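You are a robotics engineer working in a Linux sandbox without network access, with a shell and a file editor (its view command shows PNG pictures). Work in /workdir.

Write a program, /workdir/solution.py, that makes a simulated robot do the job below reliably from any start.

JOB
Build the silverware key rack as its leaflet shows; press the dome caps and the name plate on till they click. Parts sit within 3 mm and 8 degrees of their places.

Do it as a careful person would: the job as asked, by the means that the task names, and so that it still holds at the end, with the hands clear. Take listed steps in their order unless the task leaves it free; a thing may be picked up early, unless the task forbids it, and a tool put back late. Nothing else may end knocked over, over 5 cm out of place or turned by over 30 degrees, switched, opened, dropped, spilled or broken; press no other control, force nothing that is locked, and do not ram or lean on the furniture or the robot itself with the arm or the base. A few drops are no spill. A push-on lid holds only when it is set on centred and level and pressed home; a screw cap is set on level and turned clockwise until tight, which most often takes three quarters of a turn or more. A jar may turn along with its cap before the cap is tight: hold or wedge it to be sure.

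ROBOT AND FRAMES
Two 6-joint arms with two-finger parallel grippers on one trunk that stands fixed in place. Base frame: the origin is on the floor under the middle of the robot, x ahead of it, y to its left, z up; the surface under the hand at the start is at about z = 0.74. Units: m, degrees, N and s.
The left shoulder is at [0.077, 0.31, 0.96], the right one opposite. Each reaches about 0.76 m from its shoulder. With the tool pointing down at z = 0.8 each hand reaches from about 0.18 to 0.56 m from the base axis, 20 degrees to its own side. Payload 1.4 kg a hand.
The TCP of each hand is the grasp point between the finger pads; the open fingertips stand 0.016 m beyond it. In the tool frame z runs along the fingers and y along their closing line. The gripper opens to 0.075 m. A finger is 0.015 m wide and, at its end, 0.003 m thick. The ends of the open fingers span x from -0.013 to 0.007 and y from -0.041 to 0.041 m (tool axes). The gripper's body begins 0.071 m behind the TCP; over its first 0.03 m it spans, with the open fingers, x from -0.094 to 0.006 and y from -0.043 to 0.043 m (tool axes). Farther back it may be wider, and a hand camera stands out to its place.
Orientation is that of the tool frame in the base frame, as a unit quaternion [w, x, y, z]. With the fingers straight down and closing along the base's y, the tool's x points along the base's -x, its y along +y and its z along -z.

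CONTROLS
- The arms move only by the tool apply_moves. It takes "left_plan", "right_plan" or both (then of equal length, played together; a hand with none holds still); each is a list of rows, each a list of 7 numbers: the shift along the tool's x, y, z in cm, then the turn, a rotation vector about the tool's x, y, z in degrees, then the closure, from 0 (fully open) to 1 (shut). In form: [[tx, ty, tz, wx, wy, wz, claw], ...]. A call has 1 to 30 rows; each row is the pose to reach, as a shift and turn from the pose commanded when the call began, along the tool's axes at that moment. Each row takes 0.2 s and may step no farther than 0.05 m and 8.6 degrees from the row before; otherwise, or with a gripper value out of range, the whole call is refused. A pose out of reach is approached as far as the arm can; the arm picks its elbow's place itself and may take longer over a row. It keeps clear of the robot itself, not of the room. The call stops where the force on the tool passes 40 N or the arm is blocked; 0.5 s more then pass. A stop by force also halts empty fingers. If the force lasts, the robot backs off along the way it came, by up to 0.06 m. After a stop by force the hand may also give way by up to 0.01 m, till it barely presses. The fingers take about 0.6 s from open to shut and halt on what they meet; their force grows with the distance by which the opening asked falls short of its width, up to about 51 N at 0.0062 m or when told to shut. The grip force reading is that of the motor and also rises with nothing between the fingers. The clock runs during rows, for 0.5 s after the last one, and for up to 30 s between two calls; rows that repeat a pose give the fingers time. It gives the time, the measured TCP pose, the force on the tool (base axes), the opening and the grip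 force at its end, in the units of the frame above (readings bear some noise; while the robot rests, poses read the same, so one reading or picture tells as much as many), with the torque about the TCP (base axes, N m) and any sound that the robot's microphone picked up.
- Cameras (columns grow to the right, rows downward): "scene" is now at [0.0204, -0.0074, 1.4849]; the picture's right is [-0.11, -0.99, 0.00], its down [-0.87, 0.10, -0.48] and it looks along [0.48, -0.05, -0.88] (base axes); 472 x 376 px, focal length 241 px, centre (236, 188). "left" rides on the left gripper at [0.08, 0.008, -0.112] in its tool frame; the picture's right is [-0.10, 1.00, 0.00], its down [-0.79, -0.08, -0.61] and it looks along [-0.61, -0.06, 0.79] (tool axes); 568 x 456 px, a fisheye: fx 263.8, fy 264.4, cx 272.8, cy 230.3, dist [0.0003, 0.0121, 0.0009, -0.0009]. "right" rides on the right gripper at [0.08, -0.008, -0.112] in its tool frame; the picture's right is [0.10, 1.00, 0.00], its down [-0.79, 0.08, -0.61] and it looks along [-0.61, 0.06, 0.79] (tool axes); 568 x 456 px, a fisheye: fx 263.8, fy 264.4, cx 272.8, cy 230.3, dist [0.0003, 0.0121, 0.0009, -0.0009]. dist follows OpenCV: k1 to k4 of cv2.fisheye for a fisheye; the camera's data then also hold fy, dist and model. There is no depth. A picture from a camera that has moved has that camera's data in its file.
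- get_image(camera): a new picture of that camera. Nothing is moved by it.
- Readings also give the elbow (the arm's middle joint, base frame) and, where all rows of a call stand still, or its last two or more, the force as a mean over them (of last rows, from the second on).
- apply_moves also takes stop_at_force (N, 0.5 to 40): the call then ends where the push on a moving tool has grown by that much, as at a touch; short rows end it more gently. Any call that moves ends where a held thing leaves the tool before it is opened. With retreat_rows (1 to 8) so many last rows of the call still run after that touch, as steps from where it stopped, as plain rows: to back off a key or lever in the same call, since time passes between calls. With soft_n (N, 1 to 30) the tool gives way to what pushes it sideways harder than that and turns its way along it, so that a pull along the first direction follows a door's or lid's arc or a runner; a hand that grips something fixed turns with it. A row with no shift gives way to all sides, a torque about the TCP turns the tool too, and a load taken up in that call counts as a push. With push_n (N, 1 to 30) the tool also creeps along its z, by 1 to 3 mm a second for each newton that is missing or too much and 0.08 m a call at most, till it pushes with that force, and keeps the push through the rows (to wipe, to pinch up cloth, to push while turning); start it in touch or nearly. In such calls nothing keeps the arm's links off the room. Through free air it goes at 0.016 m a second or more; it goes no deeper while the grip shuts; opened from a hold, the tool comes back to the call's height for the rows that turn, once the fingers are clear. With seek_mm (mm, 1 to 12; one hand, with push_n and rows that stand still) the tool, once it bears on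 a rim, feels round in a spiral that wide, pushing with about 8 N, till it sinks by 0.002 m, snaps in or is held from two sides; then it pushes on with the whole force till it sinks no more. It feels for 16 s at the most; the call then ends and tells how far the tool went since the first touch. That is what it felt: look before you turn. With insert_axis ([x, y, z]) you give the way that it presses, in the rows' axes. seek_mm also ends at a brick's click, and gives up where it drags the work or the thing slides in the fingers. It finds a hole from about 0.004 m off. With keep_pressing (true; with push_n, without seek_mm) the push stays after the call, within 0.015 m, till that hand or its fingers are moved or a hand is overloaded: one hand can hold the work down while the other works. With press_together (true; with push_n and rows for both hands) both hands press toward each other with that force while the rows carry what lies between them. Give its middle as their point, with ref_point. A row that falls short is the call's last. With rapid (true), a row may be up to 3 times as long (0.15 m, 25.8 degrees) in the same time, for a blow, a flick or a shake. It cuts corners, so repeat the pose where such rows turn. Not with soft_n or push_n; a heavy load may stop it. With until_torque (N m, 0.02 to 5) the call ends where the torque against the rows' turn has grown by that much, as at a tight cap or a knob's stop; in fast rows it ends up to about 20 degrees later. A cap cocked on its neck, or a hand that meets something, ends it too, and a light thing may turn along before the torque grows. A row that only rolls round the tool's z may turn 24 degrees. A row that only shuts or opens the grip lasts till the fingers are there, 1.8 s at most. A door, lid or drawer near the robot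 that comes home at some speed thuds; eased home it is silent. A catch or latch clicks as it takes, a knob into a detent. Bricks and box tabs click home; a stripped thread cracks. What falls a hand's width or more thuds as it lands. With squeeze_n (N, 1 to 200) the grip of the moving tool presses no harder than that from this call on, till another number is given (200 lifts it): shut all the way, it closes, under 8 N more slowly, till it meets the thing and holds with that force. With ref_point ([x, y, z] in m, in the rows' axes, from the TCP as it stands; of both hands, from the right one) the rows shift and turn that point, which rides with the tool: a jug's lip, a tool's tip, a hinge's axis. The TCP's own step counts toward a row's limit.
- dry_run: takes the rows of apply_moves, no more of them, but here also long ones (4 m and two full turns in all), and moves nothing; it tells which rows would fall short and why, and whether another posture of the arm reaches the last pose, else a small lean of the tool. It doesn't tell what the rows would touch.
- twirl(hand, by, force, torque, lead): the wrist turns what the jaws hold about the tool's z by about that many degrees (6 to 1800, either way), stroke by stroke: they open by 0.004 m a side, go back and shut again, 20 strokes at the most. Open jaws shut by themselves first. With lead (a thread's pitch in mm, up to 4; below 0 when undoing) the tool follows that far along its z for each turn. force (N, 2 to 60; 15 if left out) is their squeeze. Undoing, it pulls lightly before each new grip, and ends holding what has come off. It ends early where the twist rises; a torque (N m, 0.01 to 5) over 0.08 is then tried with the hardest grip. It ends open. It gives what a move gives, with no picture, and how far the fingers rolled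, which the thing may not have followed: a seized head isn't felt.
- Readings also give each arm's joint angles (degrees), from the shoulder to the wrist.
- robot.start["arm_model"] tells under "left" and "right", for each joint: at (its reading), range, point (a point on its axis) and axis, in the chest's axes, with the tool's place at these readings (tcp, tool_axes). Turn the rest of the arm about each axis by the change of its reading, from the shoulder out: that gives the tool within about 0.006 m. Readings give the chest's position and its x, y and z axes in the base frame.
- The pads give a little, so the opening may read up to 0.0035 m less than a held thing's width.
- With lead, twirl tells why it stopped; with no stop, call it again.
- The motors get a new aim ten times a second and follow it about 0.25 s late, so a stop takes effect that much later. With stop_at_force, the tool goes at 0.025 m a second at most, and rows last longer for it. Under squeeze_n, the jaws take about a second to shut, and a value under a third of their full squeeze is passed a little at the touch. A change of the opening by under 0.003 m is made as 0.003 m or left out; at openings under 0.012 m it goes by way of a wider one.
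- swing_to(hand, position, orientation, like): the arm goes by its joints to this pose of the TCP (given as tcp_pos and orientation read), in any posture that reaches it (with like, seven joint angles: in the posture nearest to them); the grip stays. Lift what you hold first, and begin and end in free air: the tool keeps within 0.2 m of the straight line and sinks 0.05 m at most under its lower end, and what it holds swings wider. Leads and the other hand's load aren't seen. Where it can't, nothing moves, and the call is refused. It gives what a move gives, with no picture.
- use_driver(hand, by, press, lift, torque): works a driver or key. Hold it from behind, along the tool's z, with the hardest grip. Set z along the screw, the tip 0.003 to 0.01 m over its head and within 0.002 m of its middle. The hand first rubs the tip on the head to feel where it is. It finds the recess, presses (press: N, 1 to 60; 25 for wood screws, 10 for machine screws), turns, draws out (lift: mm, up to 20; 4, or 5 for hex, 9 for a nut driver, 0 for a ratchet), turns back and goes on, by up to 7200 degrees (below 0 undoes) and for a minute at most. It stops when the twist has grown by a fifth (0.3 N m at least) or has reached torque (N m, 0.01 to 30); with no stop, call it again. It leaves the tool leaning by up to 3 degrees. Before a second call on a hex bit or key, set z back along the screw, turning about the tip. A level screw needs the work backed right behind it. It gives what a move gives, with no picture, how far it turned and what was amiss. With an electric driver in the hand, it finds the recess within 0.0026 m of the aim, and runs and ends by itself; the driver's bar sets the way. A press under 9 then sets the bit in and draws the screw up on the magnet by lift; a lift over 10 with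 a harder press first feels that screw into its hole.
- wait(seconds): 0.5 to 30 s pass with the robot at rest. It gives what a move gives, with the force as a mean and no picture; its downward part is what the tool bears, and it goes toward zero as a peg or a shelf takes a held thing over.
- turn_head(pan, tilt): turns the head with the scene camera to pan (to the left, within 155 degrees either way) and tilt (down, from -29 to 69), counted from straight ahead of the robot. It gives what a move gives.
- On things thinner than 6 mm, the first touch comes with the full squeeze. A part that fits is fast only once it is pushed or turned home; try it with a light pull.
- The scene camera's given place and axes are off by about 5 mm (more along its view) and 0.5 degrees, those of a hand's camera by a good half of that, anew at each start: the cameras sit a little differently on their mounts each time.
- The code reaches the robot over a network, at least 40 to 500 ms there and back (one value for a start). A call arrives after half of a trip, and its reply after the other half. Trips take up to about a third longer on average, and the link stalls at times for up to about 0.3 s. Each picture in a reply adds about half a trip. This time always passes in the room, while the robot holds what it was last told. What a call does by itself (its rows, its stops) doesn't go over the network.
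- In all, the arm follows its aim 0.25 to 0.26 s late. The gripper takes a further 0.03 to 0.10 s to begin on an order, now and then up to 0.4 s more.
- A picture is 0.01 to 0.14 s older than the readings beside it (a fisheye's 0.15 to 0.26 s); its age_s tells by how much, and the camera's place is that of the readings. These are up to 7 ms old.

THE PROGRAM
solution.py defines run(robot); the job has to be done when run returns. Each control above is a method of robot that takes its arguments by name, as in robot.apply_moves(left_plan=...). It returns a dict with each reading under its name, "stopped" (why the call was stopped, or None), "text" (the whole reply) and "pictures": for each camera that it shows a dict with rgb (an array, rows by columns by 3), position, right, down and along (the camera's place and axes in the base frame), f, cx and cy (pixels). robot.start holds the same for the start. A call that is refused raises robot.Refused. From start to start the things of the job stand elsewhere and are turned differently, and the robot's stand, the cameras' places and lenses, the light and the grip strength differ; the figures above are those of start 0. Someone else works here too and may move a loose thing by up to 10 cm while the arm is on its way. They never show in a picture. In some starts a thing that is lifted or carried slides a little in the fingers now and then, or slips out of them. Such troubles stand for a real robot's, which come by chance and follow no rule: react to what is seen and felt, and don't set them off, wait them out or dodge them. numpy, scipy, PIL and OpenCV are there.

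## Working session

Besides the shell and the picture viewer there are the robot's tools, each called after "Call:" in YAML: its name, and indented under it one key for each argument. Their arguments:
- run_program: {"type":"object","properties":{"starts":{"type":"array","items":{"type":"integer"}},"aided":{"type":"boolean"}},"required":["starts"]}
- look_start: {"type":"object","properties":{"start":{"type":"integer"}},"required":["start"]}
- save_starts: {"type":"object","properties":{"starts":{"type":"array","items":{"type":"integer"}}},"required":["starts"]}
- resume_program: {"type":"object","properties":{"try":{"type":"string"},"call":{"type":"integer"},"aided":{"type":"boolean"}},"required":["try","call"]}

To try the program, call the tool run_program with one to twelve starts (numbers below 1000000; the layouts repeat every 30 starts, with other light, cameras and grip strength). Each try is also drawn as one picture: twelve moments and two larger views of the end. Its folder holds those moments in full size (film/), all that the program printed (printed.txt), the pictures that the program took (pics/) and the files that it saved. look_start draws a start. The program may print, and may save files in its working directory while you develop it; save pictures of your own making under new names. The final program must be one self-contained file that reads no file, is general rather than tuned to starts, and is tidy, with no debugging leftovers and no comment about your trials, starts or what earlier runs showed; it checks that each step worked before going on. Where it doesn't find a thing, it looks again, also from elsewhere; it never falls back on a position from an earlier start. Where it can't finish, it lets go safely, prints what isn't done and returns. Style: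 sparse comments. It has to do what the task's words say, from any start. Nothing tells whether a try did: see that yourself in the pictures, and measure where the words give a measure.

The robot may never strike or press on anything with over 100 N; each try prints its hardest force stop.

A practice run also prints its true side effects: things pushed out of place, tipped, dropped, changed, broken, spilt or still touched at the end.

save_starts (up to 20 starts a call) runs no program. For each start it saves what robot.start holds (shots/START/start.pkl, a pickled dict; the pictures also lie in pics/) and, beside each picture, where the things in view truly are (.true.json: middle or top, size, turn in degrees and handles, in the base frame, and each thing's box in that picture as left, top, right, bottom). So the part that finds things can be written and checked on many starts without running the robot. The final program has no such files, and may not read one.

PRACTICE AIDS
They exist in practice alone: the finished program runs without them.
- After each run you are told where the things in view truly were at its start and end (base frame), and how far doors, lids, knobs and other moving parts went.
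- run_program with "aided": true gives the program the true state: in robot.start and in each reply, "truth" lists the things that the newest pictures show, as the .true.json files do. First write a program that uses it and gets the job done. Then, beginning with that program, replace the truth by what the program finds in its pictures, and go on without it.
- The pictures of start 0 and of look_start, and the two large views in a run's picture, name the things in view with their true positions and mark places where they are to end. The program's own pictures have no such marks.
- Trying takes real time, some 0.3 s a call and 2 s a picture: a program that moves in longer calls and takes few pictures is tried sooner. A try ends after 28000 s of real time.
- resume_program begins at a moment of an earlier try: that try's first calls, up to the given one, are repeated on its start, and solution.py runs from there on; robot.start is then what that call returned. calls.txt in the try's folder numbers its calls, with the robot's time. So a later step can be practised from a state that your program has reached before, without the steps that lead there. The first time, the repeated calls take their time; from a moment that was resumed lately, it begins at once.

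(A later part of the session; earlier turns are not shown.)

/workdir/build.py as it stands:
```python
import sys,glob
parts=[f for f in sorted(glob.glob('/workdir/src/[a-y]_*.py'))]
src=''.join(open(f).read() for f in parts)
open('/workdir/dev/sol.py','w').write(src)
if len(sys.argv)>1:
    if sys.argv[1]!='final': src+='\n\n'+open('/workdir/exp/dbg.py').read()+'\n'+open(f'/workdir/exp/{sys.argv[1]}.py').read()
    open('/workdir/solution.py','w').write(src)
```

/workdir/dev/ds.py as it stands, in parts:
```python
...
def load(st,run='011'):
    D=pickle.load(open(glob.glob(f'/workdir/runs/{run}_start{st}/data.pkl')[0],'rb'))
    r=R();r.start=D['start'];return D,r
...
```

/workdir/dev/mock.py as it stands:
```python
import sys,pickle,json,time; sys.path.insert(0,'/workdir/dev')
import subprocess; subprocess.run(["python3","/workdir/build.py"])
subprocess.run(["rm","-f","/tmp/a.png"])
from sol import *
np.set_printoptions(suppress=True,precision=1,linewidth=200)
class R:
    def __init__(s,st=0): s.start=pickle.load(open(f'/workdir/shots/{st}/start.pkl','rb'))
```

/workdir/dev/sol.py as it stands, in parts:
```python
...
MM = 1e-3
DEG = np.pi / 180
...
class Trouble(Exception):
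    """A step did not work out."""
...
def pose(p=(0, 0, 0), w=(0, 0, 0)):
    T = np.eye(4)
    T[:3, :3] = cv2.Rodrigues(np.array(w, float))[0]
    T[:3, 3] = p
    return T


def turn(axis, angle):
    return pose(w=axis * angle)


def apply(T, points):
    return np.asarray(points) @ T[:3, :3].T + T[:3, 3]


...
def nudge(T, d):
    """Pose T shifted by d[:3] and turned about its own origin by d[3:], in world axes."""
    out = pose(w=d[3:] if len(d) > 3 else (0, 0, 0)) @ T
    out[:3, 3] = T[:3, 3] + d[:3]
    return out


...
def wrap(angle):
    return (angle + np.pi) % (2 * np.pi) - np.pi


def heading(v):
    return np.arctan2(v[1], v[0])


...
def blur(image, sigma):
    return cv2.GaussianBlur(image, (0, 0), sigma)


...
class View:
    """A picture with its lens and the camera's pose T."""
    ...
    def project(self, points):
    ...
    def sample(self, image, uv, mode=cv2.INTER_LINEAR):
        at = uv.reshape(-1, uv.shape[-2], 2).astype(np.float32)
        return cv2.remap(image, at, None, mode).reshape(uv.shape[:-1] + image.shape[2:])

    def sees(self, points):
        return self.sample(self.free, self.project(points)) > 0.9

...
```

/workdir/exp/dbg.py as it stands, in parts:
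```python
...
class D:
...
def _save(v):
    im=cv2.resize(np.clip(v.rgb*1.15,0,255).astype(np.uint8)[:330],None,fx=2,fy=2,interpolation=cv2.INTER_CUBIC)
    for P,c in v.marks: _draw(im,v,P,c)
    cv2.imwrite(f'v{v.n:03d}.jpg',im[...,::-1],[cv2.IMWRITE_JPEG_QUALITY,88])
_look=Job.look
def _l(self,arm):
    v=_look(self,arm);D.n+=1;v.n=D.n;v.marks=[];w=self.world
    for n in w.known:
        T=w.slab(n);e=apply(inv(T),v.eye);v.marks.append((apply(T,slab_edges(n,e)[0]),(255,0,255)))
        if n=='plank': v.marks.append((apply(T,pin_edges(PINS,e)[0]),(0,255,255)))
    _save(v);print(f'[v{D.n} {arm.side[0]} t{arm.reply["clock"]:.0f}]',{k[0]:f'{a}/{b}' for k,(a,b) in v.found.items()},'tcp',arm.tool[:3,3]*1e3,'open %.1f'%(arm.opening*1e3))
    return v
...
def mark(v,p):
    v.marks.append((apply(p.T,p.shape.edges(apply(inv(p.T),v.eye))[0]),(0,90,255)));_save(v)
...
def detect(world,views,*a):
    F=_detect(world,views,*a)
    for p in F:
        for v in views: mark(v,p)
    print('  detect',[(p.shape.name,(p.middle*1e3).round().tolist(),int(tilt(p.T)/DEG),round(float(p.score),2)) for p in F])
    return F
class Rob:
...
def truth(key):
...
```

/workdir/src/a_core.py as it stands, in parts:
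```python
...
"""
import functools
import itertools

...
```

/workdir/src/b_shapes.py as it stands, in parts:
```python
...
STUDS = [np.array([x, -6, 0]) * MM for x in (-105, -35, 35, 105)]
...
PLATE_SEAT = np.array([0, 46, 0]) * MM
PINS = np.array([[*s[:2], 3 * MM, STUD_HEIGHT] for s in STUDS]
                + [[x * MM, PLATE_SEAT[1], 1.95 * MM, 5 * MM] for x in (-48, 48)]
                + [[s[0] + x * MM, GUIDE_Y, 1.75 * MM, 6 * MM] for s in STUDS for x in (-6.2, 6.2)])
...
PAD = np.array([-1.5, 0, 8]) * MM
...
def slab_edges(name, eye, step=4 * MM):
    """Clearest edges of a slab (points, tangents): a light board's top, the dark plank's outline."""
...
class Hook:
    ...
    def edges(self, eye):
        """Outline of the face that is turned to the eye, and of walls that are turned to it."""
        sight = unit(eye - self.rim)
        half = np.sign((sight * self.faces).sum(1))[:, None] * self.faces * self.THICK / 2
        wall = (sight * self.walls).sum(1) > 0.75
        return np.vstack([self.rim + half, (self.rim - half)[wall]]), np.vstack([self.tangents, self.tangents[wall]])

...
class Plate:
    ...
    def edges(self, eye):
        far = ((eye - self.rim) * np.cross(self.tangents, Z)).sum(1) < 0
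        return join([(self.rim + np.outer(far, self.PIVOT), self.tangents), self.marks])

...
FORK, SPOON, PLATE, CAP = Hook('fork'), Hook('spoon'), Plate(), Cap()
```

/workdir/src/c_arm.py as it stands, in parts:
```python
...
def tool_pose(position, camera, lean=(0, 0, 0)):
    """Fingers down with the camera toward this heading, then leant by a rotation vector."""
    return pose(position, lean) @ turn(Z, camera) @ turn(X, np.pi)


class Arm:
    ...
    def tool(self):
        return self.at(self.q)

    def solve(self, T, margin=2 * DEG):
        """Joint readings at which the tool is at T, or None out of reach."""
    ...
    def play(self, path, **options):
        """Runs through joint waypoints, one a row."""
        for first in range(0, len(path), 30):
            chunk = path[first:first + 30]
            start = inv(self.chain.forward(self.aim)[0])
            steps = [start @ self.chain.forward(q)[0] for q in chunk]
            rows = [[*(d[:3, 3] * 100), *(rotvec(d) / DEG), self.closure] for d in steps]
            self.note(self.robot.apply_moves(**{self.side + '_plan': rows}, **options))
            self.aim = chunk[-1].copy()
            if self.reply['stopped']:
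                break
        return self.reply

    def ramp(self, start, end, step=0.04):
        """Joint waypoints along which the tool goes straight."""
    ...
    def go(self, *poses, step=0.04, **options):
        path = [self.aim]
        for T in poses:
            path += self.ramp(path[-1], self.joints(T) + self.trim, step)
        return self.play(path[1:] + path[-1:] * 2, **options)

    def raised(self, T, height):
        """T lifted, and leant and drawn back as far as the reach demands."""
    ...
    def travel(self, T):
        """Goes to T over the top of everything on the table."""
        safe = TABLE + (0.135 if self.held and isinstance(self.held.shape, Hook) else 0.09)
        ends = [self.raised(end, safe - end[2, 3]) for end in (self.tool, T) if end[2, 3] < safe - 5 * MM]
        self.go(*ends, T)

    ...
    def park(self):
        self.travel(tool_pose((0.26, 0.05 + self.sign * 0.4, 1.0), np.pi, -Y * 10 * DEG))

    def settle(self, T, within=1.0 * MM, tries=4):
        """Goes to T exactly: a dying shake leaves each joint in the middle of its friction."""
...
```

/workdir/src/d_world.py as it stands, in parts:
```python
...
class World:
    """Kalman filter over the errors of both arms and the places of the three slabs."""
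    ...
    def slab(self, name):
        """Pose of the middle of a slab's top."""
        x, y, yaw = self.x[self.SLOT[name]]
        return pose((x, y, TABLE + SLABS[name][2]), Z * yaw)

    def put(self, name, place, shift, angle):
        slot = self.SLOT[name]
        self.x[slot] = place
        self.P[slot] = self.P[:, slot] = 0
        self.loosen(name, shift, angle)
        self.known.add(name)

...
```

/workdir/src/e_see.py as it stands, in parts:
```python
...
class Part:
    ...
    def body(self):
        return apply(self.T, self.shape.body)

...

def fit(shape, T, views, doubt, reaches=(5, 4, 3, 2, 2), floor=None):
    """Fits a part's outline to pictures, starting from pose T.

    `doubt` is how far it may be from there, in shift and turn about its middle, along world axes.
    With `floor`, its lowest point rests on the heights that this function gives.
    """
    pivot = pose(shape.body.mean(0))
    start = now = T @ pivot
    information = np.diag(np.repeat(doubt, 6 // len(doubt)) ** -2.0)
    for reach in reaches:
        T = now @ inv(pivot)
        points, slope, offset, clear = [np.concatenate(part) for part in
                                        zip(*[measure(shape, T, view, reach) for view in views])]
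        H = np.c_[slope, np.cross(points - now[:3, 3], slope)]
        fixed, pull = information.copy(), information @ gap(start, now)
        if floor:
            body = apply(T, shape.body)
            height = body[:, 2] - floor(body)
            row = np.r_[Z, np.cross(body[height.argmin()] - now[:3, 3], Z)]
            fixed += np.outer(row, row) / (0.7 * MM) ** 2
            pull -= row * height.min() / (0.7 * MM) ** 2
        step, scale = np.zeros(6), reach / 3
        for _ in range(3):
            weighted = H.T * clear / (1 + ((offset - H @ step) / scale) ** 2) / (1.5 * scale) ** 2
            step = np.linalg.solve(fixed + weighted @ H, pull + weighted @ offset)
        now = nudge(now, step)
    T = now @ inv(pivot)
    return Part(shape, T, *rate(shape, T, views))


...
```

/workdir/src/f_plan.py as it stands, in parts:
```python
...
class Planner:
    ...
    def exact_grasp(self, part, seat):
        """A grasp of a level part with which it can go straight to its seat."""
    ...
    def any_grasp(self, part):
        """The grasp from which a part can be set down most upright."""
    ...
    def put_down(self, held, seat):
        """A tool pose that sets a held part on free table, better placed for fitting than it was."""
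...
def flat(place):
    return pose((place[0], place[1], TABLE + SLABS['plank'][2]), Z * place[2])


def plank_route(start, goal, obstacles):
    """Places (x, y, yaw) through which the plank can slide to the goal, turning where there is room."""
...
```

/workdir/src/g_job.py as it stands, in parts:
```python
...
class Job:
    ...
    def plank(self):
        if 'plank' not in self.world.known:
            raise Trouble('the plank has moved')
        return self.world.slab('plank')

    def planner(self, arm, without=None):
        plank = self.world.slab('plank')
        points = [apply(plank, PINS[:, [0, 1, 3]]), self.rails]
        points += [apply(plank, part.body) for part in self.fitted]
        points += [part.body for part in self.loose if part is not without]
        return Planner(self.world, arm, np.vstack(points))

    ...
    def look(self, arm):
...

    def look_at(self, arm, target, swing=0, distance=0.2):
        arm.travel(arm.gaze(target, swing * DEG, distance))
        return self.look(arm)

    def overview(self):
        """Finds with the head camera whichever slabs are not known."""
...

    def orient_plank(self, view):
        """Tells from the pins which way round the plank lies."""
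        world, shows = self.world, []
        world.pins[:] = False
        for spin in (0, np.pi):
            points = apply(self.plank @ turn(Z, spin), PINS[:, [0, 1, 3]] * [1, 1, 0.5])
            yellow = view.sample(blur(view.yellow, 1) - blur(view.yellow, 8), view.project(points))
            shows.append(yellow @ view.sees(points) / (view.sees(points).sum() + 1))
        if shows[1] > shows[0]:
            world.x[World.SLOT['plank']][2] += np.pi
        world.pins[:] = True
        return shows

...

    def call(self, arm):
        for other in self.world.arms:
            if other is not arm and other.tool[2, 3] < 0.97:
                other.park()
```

```bash
cd /workdir; python3 - <<'E'
s=open('src/e_see.py').read()
s=s.replace("def fit(shape, T, views, doubt, reaches=(5, 4, 3, 2, 2), floor=None):","def fit(shape, T, views, doubt, reaches=(5, 4, 3, 2, 2), floor=None, about=None):")
s=s.replace("in shift and turn about its middle, along world axes.","in shift and in turn about its middle or a given point of it.")
s=s.replace("    pivot = pose(shape.body.mean(0))\n    start = now","    pivot = pose(shape.body.mean(0) if about is None else about)\n    start = now")
open('src/e_see.py','w').write(s)

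s=open('src/f_plan.py').read()
s+='''

def plank_grasp(arms, start, route):
    """The pinch across two pins that takes the plank farthest along a route: arm, grip, opening, places."""
    pinches = [(stud - 18.4 * MM * Y, camera, 56 * MM, 3) for stud in STUDS for camera in (0, np.pi)]
    pinches += [(stud - 38 * MM * Y, camera, 30 * MM, 0) for stud in STUDS for camera in (np.pi / 2, -np.pi / 2)]
    options = []
    for arm, (point, camera, opening, firmness), pitch in itertools.product(arms, pinches, (0, 12, 24, 36, -12, -24)):
        grip = tool_pose(point + 8 * MM * Z, camera) @ turn(Y, -pitch * DEG) @ pose(-PAD)
        last, count = arm.solve(nudge(flat(start) @ grip, 0.02 * Z), 4 * DEG), 0
        for place in route if last is not None else ():
            q = arm.solve(nudge(flat(place) @ grip, 0.01 * Z), 4 * DEG)
            if q is None or np.abs(q - last).max() > 1:
                break
            last, count = q, count + 1
        if count:
            options.append((count + firmness - 20 * abs(point[0]) - abs(pitch) / 12, arm, grip, opening, route[:count]))
    if not options:
        raise Trouble('the plank is out of reach')
    return max(options, key=lambda option: option[0])[1:]
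'''
open('src/f_plan.py','w').write(s)

s=open('src/g_job.py').read()
a=s.index("    def orient_plank(")
s=s[:a]+'''    def call(self, arm):
        """Clears the other arm out of this one's way."""
        for other in self.world.arms:
            if other is not arm and other.tool[2, 3] < 0.97:
                other.park()

    def survey(self, arm, shapes, centre):
        views = [self.look_at(arm, centre + [0.02, 0, 0], swing, 0.26) for swing in (-25, 25)]
        return detect(self.world, views, shapes, centre, 0.2)

    def inspect(self, arm, shapes, centre):
        views = [self.look_at(arm, centre, swing) for swing in (-40, 40)]
        return detect(self.world, views, shapes, centre, 0.07)

    # ------------------------------------------------------------ the plank

    def find_plank(self, arm):
        """Looks at the plank and tells from its pins which way round it lies."""
        world = self.world
        for swing in (0, 30, -30):
            if 'plank' not in world.known:
                world.pins[:] = False
                self.overview()
            if 'plank' in world.known:
                view = self.look_at(arm, self.plank[:3, 3], swing, 0.24)
            if 'plank' in world.known:
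                spots = blur(view.yellow, 1) - blur(view.yellow, 8)
                pins = [apply(self.plank @ turn(Z, spin), PINS[:, [0, 1, 3]] * [1, 1, 0.5]) for spin in (0, np.pi)]
                shows = [view.sample(spots, view.project(p)) @ view.sees(p) / (view.sees(p).sum() + 1) for p in pins]
                if abs(shows[1] - shows[0]) > 0.05:
                    world.x[World.SLOT['plank']][2] += np.pi * np.argmax(shows)
                    world.pins[:] = True
                    return
        raise Trouble('the plank is not to be found')

    def drag_plank(self):
        """Slides the plank as far toward the bench place as one grasp allows."""
        world = self.world
        start = world.x[World.SLOT['plank']].copy()
        boards = [apply(world.slab(name), slab_edges(name, Z, 0.01)[0]) for name in world.known - {'plank'}]
        route = plank_route(start, self.BENCH, np.vstack(boards + [part.body[::8] for part in self.loose] + [[X]]))
        arm, grip, opening, route = plank_grasp(world.arms, start, route)
        self.call(arm)
        arm.grip(opening)
        arm.travel(nudge(self.plank @ grip, 0.02 * Z))
        for height, within in ((3 * MM, 3 * MM), (0, 1.5 * MM)):
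            self.look(arm)
            arm.settle(nudge(self.plank @ grip, height * Z), within)
        arm.grip(0)
        arm.go(*[flat(place) @ grip for place in route], step=0.025)
        T = arm.tool @ inv(grip)
        world.put('plank', [*T[:2, 3], heading(T[:3, 0])], 6 * MM, 5 * DEG)
        arm.grip(opening)
        arm.go(arm.raised(arm.tool, 0.04))
        arm.grip(0.075)
        return arm

    def bring_plank(self):
        """Slides the plank to where both hands reach every seat from straight above."""
        arm = self.right
        for _ in range(8):
            self.find_plank(arm)
            off = self.world.x[World.SLOT['plank']] - self.BENCH
            if norm(off[:2]) < 15 * MM and abs(wrap(off[2])) < 12 * DEG:
                return
            arm = self.drag_plank()
        raise Trouble('the plank could not be brought within reach')

    # ------------------------------------------------------------ handling parts

    def in_hand(self, arm, view):
        """Measures again how the held part sits in the fingers."""
        held, camera = arm.held, view.T
        view.T = arm.mount
        loose = 0.01 if held.shape is CAP else 0.06
        doubt = (1.5 * MM, 0.5 * MM, 1.5 * MM, loose / 3, loose, loose / 3)
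        arm.held = fit(held.shape, held.T, [view], doubt, about=apply(inv(held.T), PAD))
        view.T = camera

    def pick(self, arm, part, grip, opening):
        arm.grip(opening)
        arm.travel(arm.raised(part.T @ grip, 25 * MM))
        for within in (3 * MM, 1 * MM):
            view = self.look(arm)
            part = fit(part.shape, part.T, [view], [2 * MM] * 3 + [0.005, 0.005, 0.03], floor=self.world.support)
            if part.match < 0.3:
                raise Trouble(f'the {part.shape.name} has moved')
            arm.settle(part.T @ grip, within)
        arm.grip(0)
        view = self.look(arm)
        part = fit(part.shape, part.T, [view], [3 * MM] * 3 + [0.01, 0.01, 0.05], floor=self.world.support)
        arm.held = Part(part.shape, inv(arm.tool) @ part.T)
        arm.go(arm.raised(arm.tool, 30 * MM))
        self.in_hand(arm, self.look(arm))

    def let_go(self, arm, wider=12 * MM):
        arm.grip(arm.opening + wider)
        arm.held = None
        arm.go(arm.raised(arm.tool, 40 * MM), step=0.02)

    def set_down(self, arm, seat):
        T = self.planner(arm).put_down(arm.held, seat)
        arm.travel(arm.raised(T, 25 * MM))
        self.in_hand(arm, self.look(arm))
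        arm.settle(T, 3 * MM)
        middle = apply(arm.tool, arm.held.middle)
        self.let_go(arm)
        return middle
'''
s=s.replace("""    def look_at(self, arm, target, swing=0, distance=0.2):
""","""    def look_at(self, arm, target, swing=0, distance=0.2):
        self.call(arm)
        if not arm.held and arm.closure:
            arm.closure = 0
""")
open('src/g_job.py','w').write(s)
E
cat >> exp/dbg.py <<'E'
_inh=Job.in_hand
def _ih(self,arm,view):
    try: return _inh(self,arm,view)
    finally:
        h=arm.held
        if h:
            mark(view,Part(h.shape,arm.tool@h.T));g=inv(h.T)
            print('  held: pad at',apply(g,PAD)*1e3,'up',h.T[:3,2]/DEG,'match %.2f'%h.match)
Job.in_hand=_ih
def wrapm(cls,name):
    f=getattr(cls,name)
    def g(self,*a,**k):
        print('>',name,*[x.side for x in a if isinstance(x,Arm)]);return f(self,*a,**k)
    setattr(cls,name,g)
for n in ('pick','set_down','drag_plank','overview','let_go'): wrapm(Job,n)
def save_state(j,name,**k):
    w=j.world
    _pk.dump(dict(x=w.x,P=w.P,known=w.known,pins=w.pins,start={k:j.robot.start[k] for k in ('arm_model','chest position')},loose=[(p.shape.name,p.T) for p in j.loose],fitted=[(p.shape.name,p.T) for p in j.fitted],rails=j.rails,
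      arms=[dict({k:v for k,v in a.__dict__.items() if k in ('trim','closure','mount','shadows','aim','seen_at')},held=a.held and (a.held.shape.name,a.held.T)) for a in w.arms],extra=k),open(name+'.pkl','wb'))
    print('STATE',name,'clock',max(a.reply['clock'] for a in w.arms))
SH={s.name:s for s in (FORK,SPOON,PLATE,CAP)}
def load_state(robot,path):
    S=_pk.load(open(path,'rb'));r=Rob(robot);r.start=dict(robot.wait(seconds=0.5),**S['start']);j=Job(r);w=j.world
    w.x[:]=S['x'];w.P=S['P'];w.known=S['known'];w.pins=S['pins'];j.rails=S['rails']
    j.loose=[Part(SH[n],T) for n,T in S['loose']];j.fitted=[Part(SH[n],T) for n,T in S['fitted']]
    for a,d in zip(w.arms,S['arms']):
        h=d.pop('held');a.__dict__.update(d);a.held=h and Part(SH[h[0]],h[1])
    return j,S['extra']
E
cat > exp/e1.py <<'E'
def run(robot):
    j=Job(Rob(robot));w=j.world;j.overview();print(w.known)
    j.loose+=j.survey(j.left,[FORK,SPOON],w.slab('hook board')[:3,3])
    j.loose+=j.survey(j.right,[CAP],w.slab('trim board')[:3,3])
    j.bring_plank();truth('plank')
    save_state(j,'s1')
    arm=j.right;seat=pose(PLATE_SEAT)
    part=j.survey(arm,[PLATE],w.slab('trim board')[:3,3])[0]
    for k in range(3):
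        part=j.inspect(arm,[PLATE],part.middle)[0];truth('plate')
        pl=j.planner(arm);g=pl.exact_grasp(part,j.plank@seat);print('exact',g is not None)
        j.pick(arm,part,*(g or pl.any_grasp(part)))
        if g: break
        part=Part(PLATE,pose(j.set_down(arm,j.plank@seat)))
    save_state(j,'s2')
E
python3 build.py e1; python3 -c "import solution"
```

```text
(no output)
```

Call:
run_program:
  starts: [0]
  aided: true

```text
start 0: the program ran to its end; ended at 209 s after 83 calls; force stops 0; side effects: none; picture: runs/013_start0/film.png
truly, at the start (base frame, m): key rack plank middle [0.527, -0.075, 0.749], turned -90.0 degrees; spoon hook middle [0.539, 0.217, 0.769], turned -92.0 degrees; fork hook middle [0.536, 0.371, 0.769], turned 104.0 degrees; fork hook middle [0.545, 0.277, 0.769], turned -92.0 degrees; spoon hook middle [0.537, 0.157, 0.769], turned -92.0 degrees; dome cap middle [0.438, -0.457, 0.75], turned -162.0 degrees; dome cap middle [0.524, -0.255, 0.755], turned 72.0 degrees; dome cap middle [0.432, -0.364, 0.747], turned -75.0 degrees; dome cap middle [0.505, -0.322, 0.755], turned -134.0 degrees; name plate middle [0.545, -0.35, 0.762], turned -90.0 degrees; trim board middle [0.51, -0.35, 0.75], turned -90.0 degrees; hook board middle [0.544, 0.247, 0.744], turned -92.0 degrees
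truly, at the end (base frame, m): key rack plank middle [0.289, 0.017, 0.749], turned 100.0 degrees; spoon hook middle [0.539, 0.217, 0.769], turned -92.0 degrees; fork hook middle [0.536, 0.371, 0.769], turned 104.0 degrees; fork hook middle [0.545, 0.277, 0.769], turned -92.0 degrees; spoon hook middle [0.537, 0.157, 0.769], turned -92.0 degrees; dome cap middle [0.438, -0.457, 0.75], turned -162.0 degrees; dome cap middle [0.524, -0.255, 0.755], turned 72.0 degrees; dome cap middle [0.432, -0.364, 0.747], turned -75.0 degrees; dome cap middle [0.505, -0.322, 0.755], turned -134.0 degrees; name plate middle [0.545, -0.35, 0.762], turned -90.0 degrees; trim board middle [0.51, -0.35, 0.75], turned -90.0 degrees; key rack leaflet middle [0.799, -0.105, 0.873], turned -89.0 degrees; blue cloth middle [0.804, -0.502, 0.757], its own corners [[0.789, -0.376, 0.742], [0.81, -0.481, 0.741], [0.901, -0.616, 0.748], [0.737, -0.472, 0.741]], 28% lying open; hook board middle [0.544, 0.247, 0.744], turned -92.0 degrees
> overview
{'plank', 'trim board', 'hook board'}
[v1 l t13] {'p': '64/64', 'h': '160/175'} tcp [542.8 245.1 896.7] open 75.0
[v2 l t16] {'p': '70/70', 'h': '167/180'} tcp [541.7 250.5 889.3] open 75.0
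  detect [('spoon', [530.0, 158.0, 758.0], 0, 0.68), ('fork', [537.0, 372.0, 757.0], 0, 0.65), ('fork', [548.0, 278.0, 756.0], 0, 0.56), ('spoon', [533.0, 219.0, 759.0], 0, 0.56), ('fork', [695.0, 49.0, 753.0], 44, 0.49)]
[v3 r t30] {'p': '101/101', 't': '151/155'} tcp [ 505.7 -347.8  894.4] open 75.0
[v4 r t33] {'p': '86/86', 't': '155/160'} tcp [ 514.8 -342.3  888.5] open 75.0
  detect [('cap', [497.0, -322.0, 757.0], 0, 0.73), ('cap', [423.0, -363.0, 749.0], 0, 0.71), ('cap', [517.0, -255.0, 757.0], 0, 0.67), ('cap', [429.0, -457.0, 750.0], 0, 0.54)]
[v5 r t37] {'p': '181/181', 't': '34/35', 'h': '45/45'} tcp [513.2 -77.8 872.5] open 75.0
> drag_plank
[v6 r t44] {'p': '105/108'} tcp [ 505.3 -115.5  796.5] open 56.1
[v7 r t48] {'p': '81/83'} tcp [ 496.8 -111.2  767.3] open 56.1
  STOPPED apply_moves stopped in row 21 (right hand): the held thing left the tool; the commanded pose is now the measured one
[v8 r t74] {'h': '62/63'} tcp [439.8  11.8 880.5] open 75.0
> overview
[v9 r t90] {'p': '204/204', 'h': '64/64'} tcp [439.2   8.5 873. ] open 75.0
> drag_plank
[v10 l t104] {'p': '107/107', 't': '33/33', 'h': '65/65'} tcp [443.7  12.4 788.3] open 56.1
[v11 l t119] {'p': '73/73', 't': '14/14', 'h': '50/50'} tcp [442.5   5.7 767.6] open 56.1
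[v12 l t150] {'p': '159/159', 'h': '55/55'} tcp [299.9   7.9 853.9] open 74.6
  TRUE key rack plank [0.289, 0.017, 0.749] 100.0 0 [0.74, 0.758] 
STATE s1 clock 149.6
[v13 r t156] {'t': '131/135'} tcp [ 523.1 -337.   981.5] open 75.0
[v14 r t159] {'t': '134/138'} tcp [ 513.2 -331.8  963.8] open 75.0
  detect [('plate', [536.0, -355.0, 764.0], 0, 0.62)]
[v15 r t162] {'t': '91/110'} tcp [ 550.  -324.7  949.2] open 75.0
[v16 r t166] {'t': '131/136'} tcp [ 521.6 -310.4  933.2] open 75.0
  detect [('plate', [537.0, -355.0, 763.0], 0, 0.7)]
exact True
> pick right
[v17 r t174] {'t': '158/160'} tcp [ 527.  -326.5  909.5] open 40.0
[v18 r t189] {'t': '131/135'} tcp [ 548.7 -343.7  852.5] open 40.0
[v19 r t205] {'t': '123/128'} tcp [ 557.5 -355.1  834.6] open 0.0
[v20 r t208] {'t': '97/102'} tcp [ 558.2 -336.3  919.8] open 0.0
  held: pad at [-0.4 18.9 78. ] up [ -5.7   3.1 -56.9] match -0.03
STATE s2 clock 208.4
```

```bash
cd /workdir/runs/013_start0; sed -n 18,30p calls.txt | cut -c1-150; python3 - <<'E'
import cv2,numpy as np,glob
F=sorted(glob.glob('film/*'));print(F)
a=[cv2.resize(cv2.imread(f),(708,564))[100:460] for f in F[3:7]]
b=[cv2.resize(cv2.imread(f'v{n:03d}.jpg'),(708,411)) for n in (7,11)]
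cv2.imwrite('/tmp/a.png',np.vstack([np.hstack(a[:2]),np.hstack(b)]))
E
```

```text
18 43.5 s apply_moves
19 43.6 s get_image
20 47.7 s apply_moves
21 47.8 s get_image
22 51.5 s apply_moves
23 52.9 s apply_moves
24 59.6 s apply_moves
25 64.6 s apply_moves
26 66.2 s apply_moves
27 68.2 s apply_moves
28 70.1 s apply_moves
29 73.7 s apply_moves
30 73.8 s get_image
['film/00_0s.png', 'film/01_13s.png', 'film/02_33s.png', 'film/03_53s.png', 'film/04_66s.png', 'film/05_82s.png', 'film/06_96s.png', 'film/07_119s.png', 'film/08_134s.png', 'film/09_159s.png', 'film/10_178s.png', 'film/11_209s.png']
```

View /tmp/a.png

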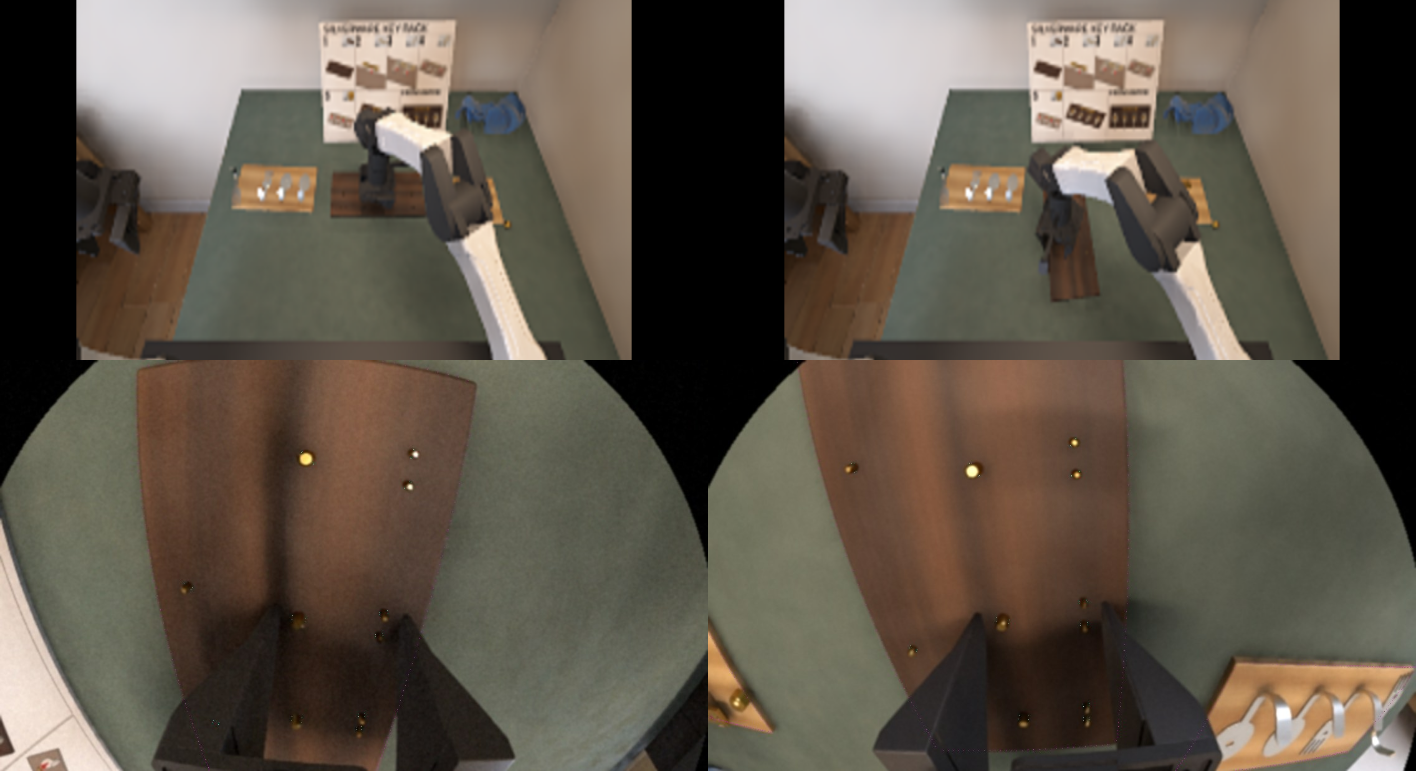

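```bash
cd /workdir; python3 - <<'E'
s=open('src/c_arm.py').read()
s=s.replace("""            if self.reply['stopped']:
                break
        return self.reply
""","""            if self.reply['stopped']:
                self.aim = self.q.copy()
                raise Trouble(self.reply['stopped'])
        return self.reply
""")
open('src/c_arm.py','w').write(s)
s=open('src/g_job.py').read()
s=s.replace("""        arm.go(*[flat(place) @ grip for place in route], step=0.025)
""","""        with contextlib.suppress(Trouble):
            arm.go(*[nudge(flat(place) @ grip, -3 * MM * Z) for place in route], step=0.025)
""")
open('src/g_job.py','w').write(s)
s=open('src/a_core.py').read()
s=s.replace("import functools\n","import contextlib\nimport functools\n")
open('src/a_core.py','w').write(s)
E
sed -i 's/^    save_state(j,.s2.)/    T=j.planner(arm).over(PLATE,j.plank@pose(PLATE_SEAT+Z*.02),arm.held.T);arm.travel(T);j.in_hand(arm,j.look(arm));truth("plate");save_state(j,"s2")/' exp/e1.py; python3 build.py e1
```

```text
(no output)
```

Call:
run_program:
  starts: [0]
  aided: true

```text
start 0: the program crashed; ended at 161 s after 63 calls; force stops 0; side effects: none; picture: runs/014_start0/film.png
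truly, at the start (base frame, m): key rack plank middle [0.527, -0.075, 0.749], turned -90.0 degrees; spoon hook middle [0.539, 0.217, 0.769], turned -92.0 degrees; fork hook middle [0.536, 0.371, 0.769], turned 104.0 degrees; fork hook middle [0.545, 0.277, 0.769], turned -92.0 degrees; spoon hook middle [0.537, 0.157, 0.769], turned -92.0 degrees; dome cap middle [0.438, -0.457, 0.75], turned -162.0 degrees; dome cap middle [0.524, -0.255, 0.755], turned 72.0 degrees; dome cap middle [0.432, -0.364, 0.747], turned -75.0 degrees; dome cap middle [0.505, -0.322, 0.755], turned -134.0 degrees; name plate middle [0.545, -0.35, 0.762], turned -90.0 degrees; trim board middle [0.51, -0.35, 0.75], turned -90.0 degrees; hook board middle [0.544, 0.247, 0.744], turned -92.0 degrees
truly, at the end (base frame, m): key rack plank middle [0.29, 0.015, 0.749], turned 101.0 degrees; spoon hook middle [0.539, 0.217, 0.769], turned -92.0 degrees; fork hook middle [0.536, 0.371, 0.769], turned 104.0 degrees; fork hook middle [0.545, 0.277, 0.769], turned -92.0 degrees; spoon hook middle [0.537, 0.157, 0.769], turned -92.0 degrees; dome cap middle [0.438, -0.457, 0.75], turned -162.0 degrees; dome cap middle [0.524, -0.255, 0.755], turned 72.0 degrees; dome cap middle [0.432, -0.364, 0.747], turned -75.0 degrees; dome cap middle [0.505, -0.322, 0.755], turned -134.0 degrees; name plate middle [0.545, -0.35, 0.762], turned -90.0 degrees; trim board middle [0.51, -0.35, 0.75], turned -90.0 degrees; blue cloth middle [0.804, -0.502, 0.757], its own corners [[0.789, -0.376, 0.742], [0.81, -0.481, 0.741], [0.901, -0.616, 0.748], [0.737, -0.472, 0.741]], 28% lying open; key rack leaflet middle [0.799, -0.105, 0.873], turned -89.0 degrees; hook board middle [0.544, 0.247, 0.744], turned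 -92.0 degrees
> overview
{'trim board', 'plank', 'hook board'}
[v1 l t13] {'p': '63/63', 'h': '157/174'} tcp [540.9 245.3 895.1] open 75.0
[v2 l t16] {'p': '69/69', 'h': '169/183'} tcp [543.6 250.8 890.9] open 75.0
  detect [('spoon', [530.0, 158.0, 758.0], 0, 0.69), ('fork', [537.0, 372.0, 757.0], 0, 0.6), ('spoon', [532.0, 219.0, 759.0], 0, 0.57), ('fork', [547.0, 278.0, 757.0], 0, 0.53), ('fork', [688.0, 68.0, 758.0], 44, 0.47)]
[v3 r t30] {'t': '151/155', 'p': '100/100'} tcp [ 504.9 -348.   894.2] open 75.0
[v4 r t33] {'t': '156/160', 'p': '86/86'} tcp [ 514.  -342.1  885.7] open 75.0
  detect [('cap', [497.0, -322.0, 757.0], 0, 0.7), ('cap', [423.0, -363.0, 749.0], 0, 0.67), ('cap', [517.0, -255.0, 757.0], 0, 0.66), ('cap', [428.0, -457.0, 752.0], 29, 0.54)]
[v5 r t37] {'t': '35/36', 'p': '181/182', 'h': '46/46'} tcp [514.1 -78.4 873.4] open 75.0
> drag_plank
[v6 r t44] {'p': '102/108'} tcp [ 503.6 -115.4  792.5] open 56.1
[v7 r t48] {'p': '81/82'} tcp [ 496.8 -111.2  767.4] open 56.1
  STOPPED apply_moves stopped in row 17 (right hand): the held thing left the tool; the commanded pose is now the measured one
[v8 r t79] {'t': '25/29', 'h': '45/45'} tcp [402.   -9.4 873.9] open 74.8
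> overview
[v9 r t95] {'p': '182/186', 'h': '42/42'} tcp [416.2 -13.3 868. ] open 74.8
> drag_plank
[v10 l t109] {'t': '33/34', 'p': '103/103', 'h': '59/60'} tcp [449.    6.2 789.5] open 56.1
[v11 l t121] {'t': '7/10', 'p': '73/74', 'h': '45/45'} tcp [447.6   1.2 767. ] open 56.1
[v12 l t148] {'p': '156/156', 'h': '56/56'} tcp [301.6   4.6 851.4] open 74.6
  TRUE key rack plank [0.29, 0.015, 0.749] 101.0 0 [0.74, 0.758] 
STATE s1 clock 148.4
[v13 r t158] {'t': '157/160'} tcp [ 517.6 -358.   898. ] open 74.8
[v14 r t161] {'t': '155/160', 'p': '21/22'} tcp [ 519.3 -350.1  885.2] open 74.8
  detect []
Traceback (most recent call last):
  File "solution.py", line 1466, in run
    part=j.survey(arm,[PLATE],w.slab('trim board')[:3,3])[0]
         ~~~~~~~~~~~~~~~~~~~~~~~~~~~~~~~~~~~~~~~~~~~~~~~~^^^
IndexError: list index out of range
```

```bash
cd /workdir; python3 - <<'E'
s=open('exp/dbg.py').read()
s=s.replace("_look=Job.look\n","""_vi=View.__init__
def _v(self,p): _vi(self,p);self.raw=p
View.__init__=_v
_look=Job.look
""")
s=s.replace("    _save(v);print(f'[v","    _pk.dump(dict(pic=dict(v.raw,rgb=cv2.imencode('.png',v.raw['rgb'])[1]),T=v.T,free=np.packbits(v.free>0),x=w.x,P=w.P,known=w.known,pins=w.pins,tool=arm.tool,mount=arm.mount,side=arm.side,q=arm.q,opening=arm.opening,truth=D.truth,held=arm.held and (arm.held.shape.name,arm.held.T)),open(f'v{D.n:03d}.pkl','wb'))\n    _save(v);print(f'[v")
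open('exp/dbg.py','w').write(s)
E
cat >> dev/ds.py <<'E'
SH={s.name:s for s in (FORK,SPOON,PLATE,CAP)}
def getview(run,n):
    d=pickle.load(open(glob.glob(f'/workdir/runs/{run}*/v{n:03d}.pkl')[0],'rb'))
    v=View(dict(d['pic'],rgb=cv2.imdecode(d['pic']['rgb'],1)));v.T=d['T'];v.free=np.unpackbits(d['free']).reshape(v.free.shape).astype(np.float32);v.d=d
    w=World(R(0));w.x[:]=d['x'];w.P=d['P'];w.known=d['known'];w.pins=d['pins'];v.slabs={n:w.slab(n) for n in w.known}
    v.arm=a=w.arms[d['side']=='right'];a.q=d['q'];a.seen_at=a.q.copy();a.mount=d['mount'];a.opening=d['opening'];a.held=d['held'] and Part(SH[d['held'][0]],d['held'][1])
    return w,v
def outline(p,v): return v.project(apply(p.T,p.shape.edges(apply(inv(p.T),v.eye))[0]))
E
cat > dev/mo.py <<'E'
import sys,cv2,glob,numpy as np
# mo.py RUN n[:x0,y0,x1,y1] ... (pixel coords of the saved 2x pictures)
run=sys.argv[1];ims=[];A=sys.argv[2:];cols=2 if len(A)<=4 else 3;W=1500//cols
box=None
for a in A:
    n,*b=a.split(':');box=list(map(int,b[0].split(','))) if b else box
    im=cv2.imread(glob.glob(f'/workdir/runs/{run}*/v{int(n):03d}.jpg')[0])
    if box: im=im[box[1]:box[3],box[0]:box[2]]
    im=cv2.resize(im,(W,W*im.shape[0]//im.shape[1]),interpolation=cv2.INTER_AREA if im.shape[1]>W else cv2.INTER_CUBIC);cv2.putText(im,n,(3,16),0,.6,(0,255,255),2);ims.append(im)
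H=max(i.shape[0] for i in ims);ims=[np.pad(i,((0,H-i.shape[0]),(0,0),(0,0))) for i in ims]
while len(ims)%cols: ims.append(ims[0]*0)
cv2.imwrite('/tmp/a.png',np.vstack([np.hstack(ims[i:i+cols]) for i in range(0,len(ims),cols)]))
E
python3 dev/mo.py 014 13 14
```

```text
(no output)
```

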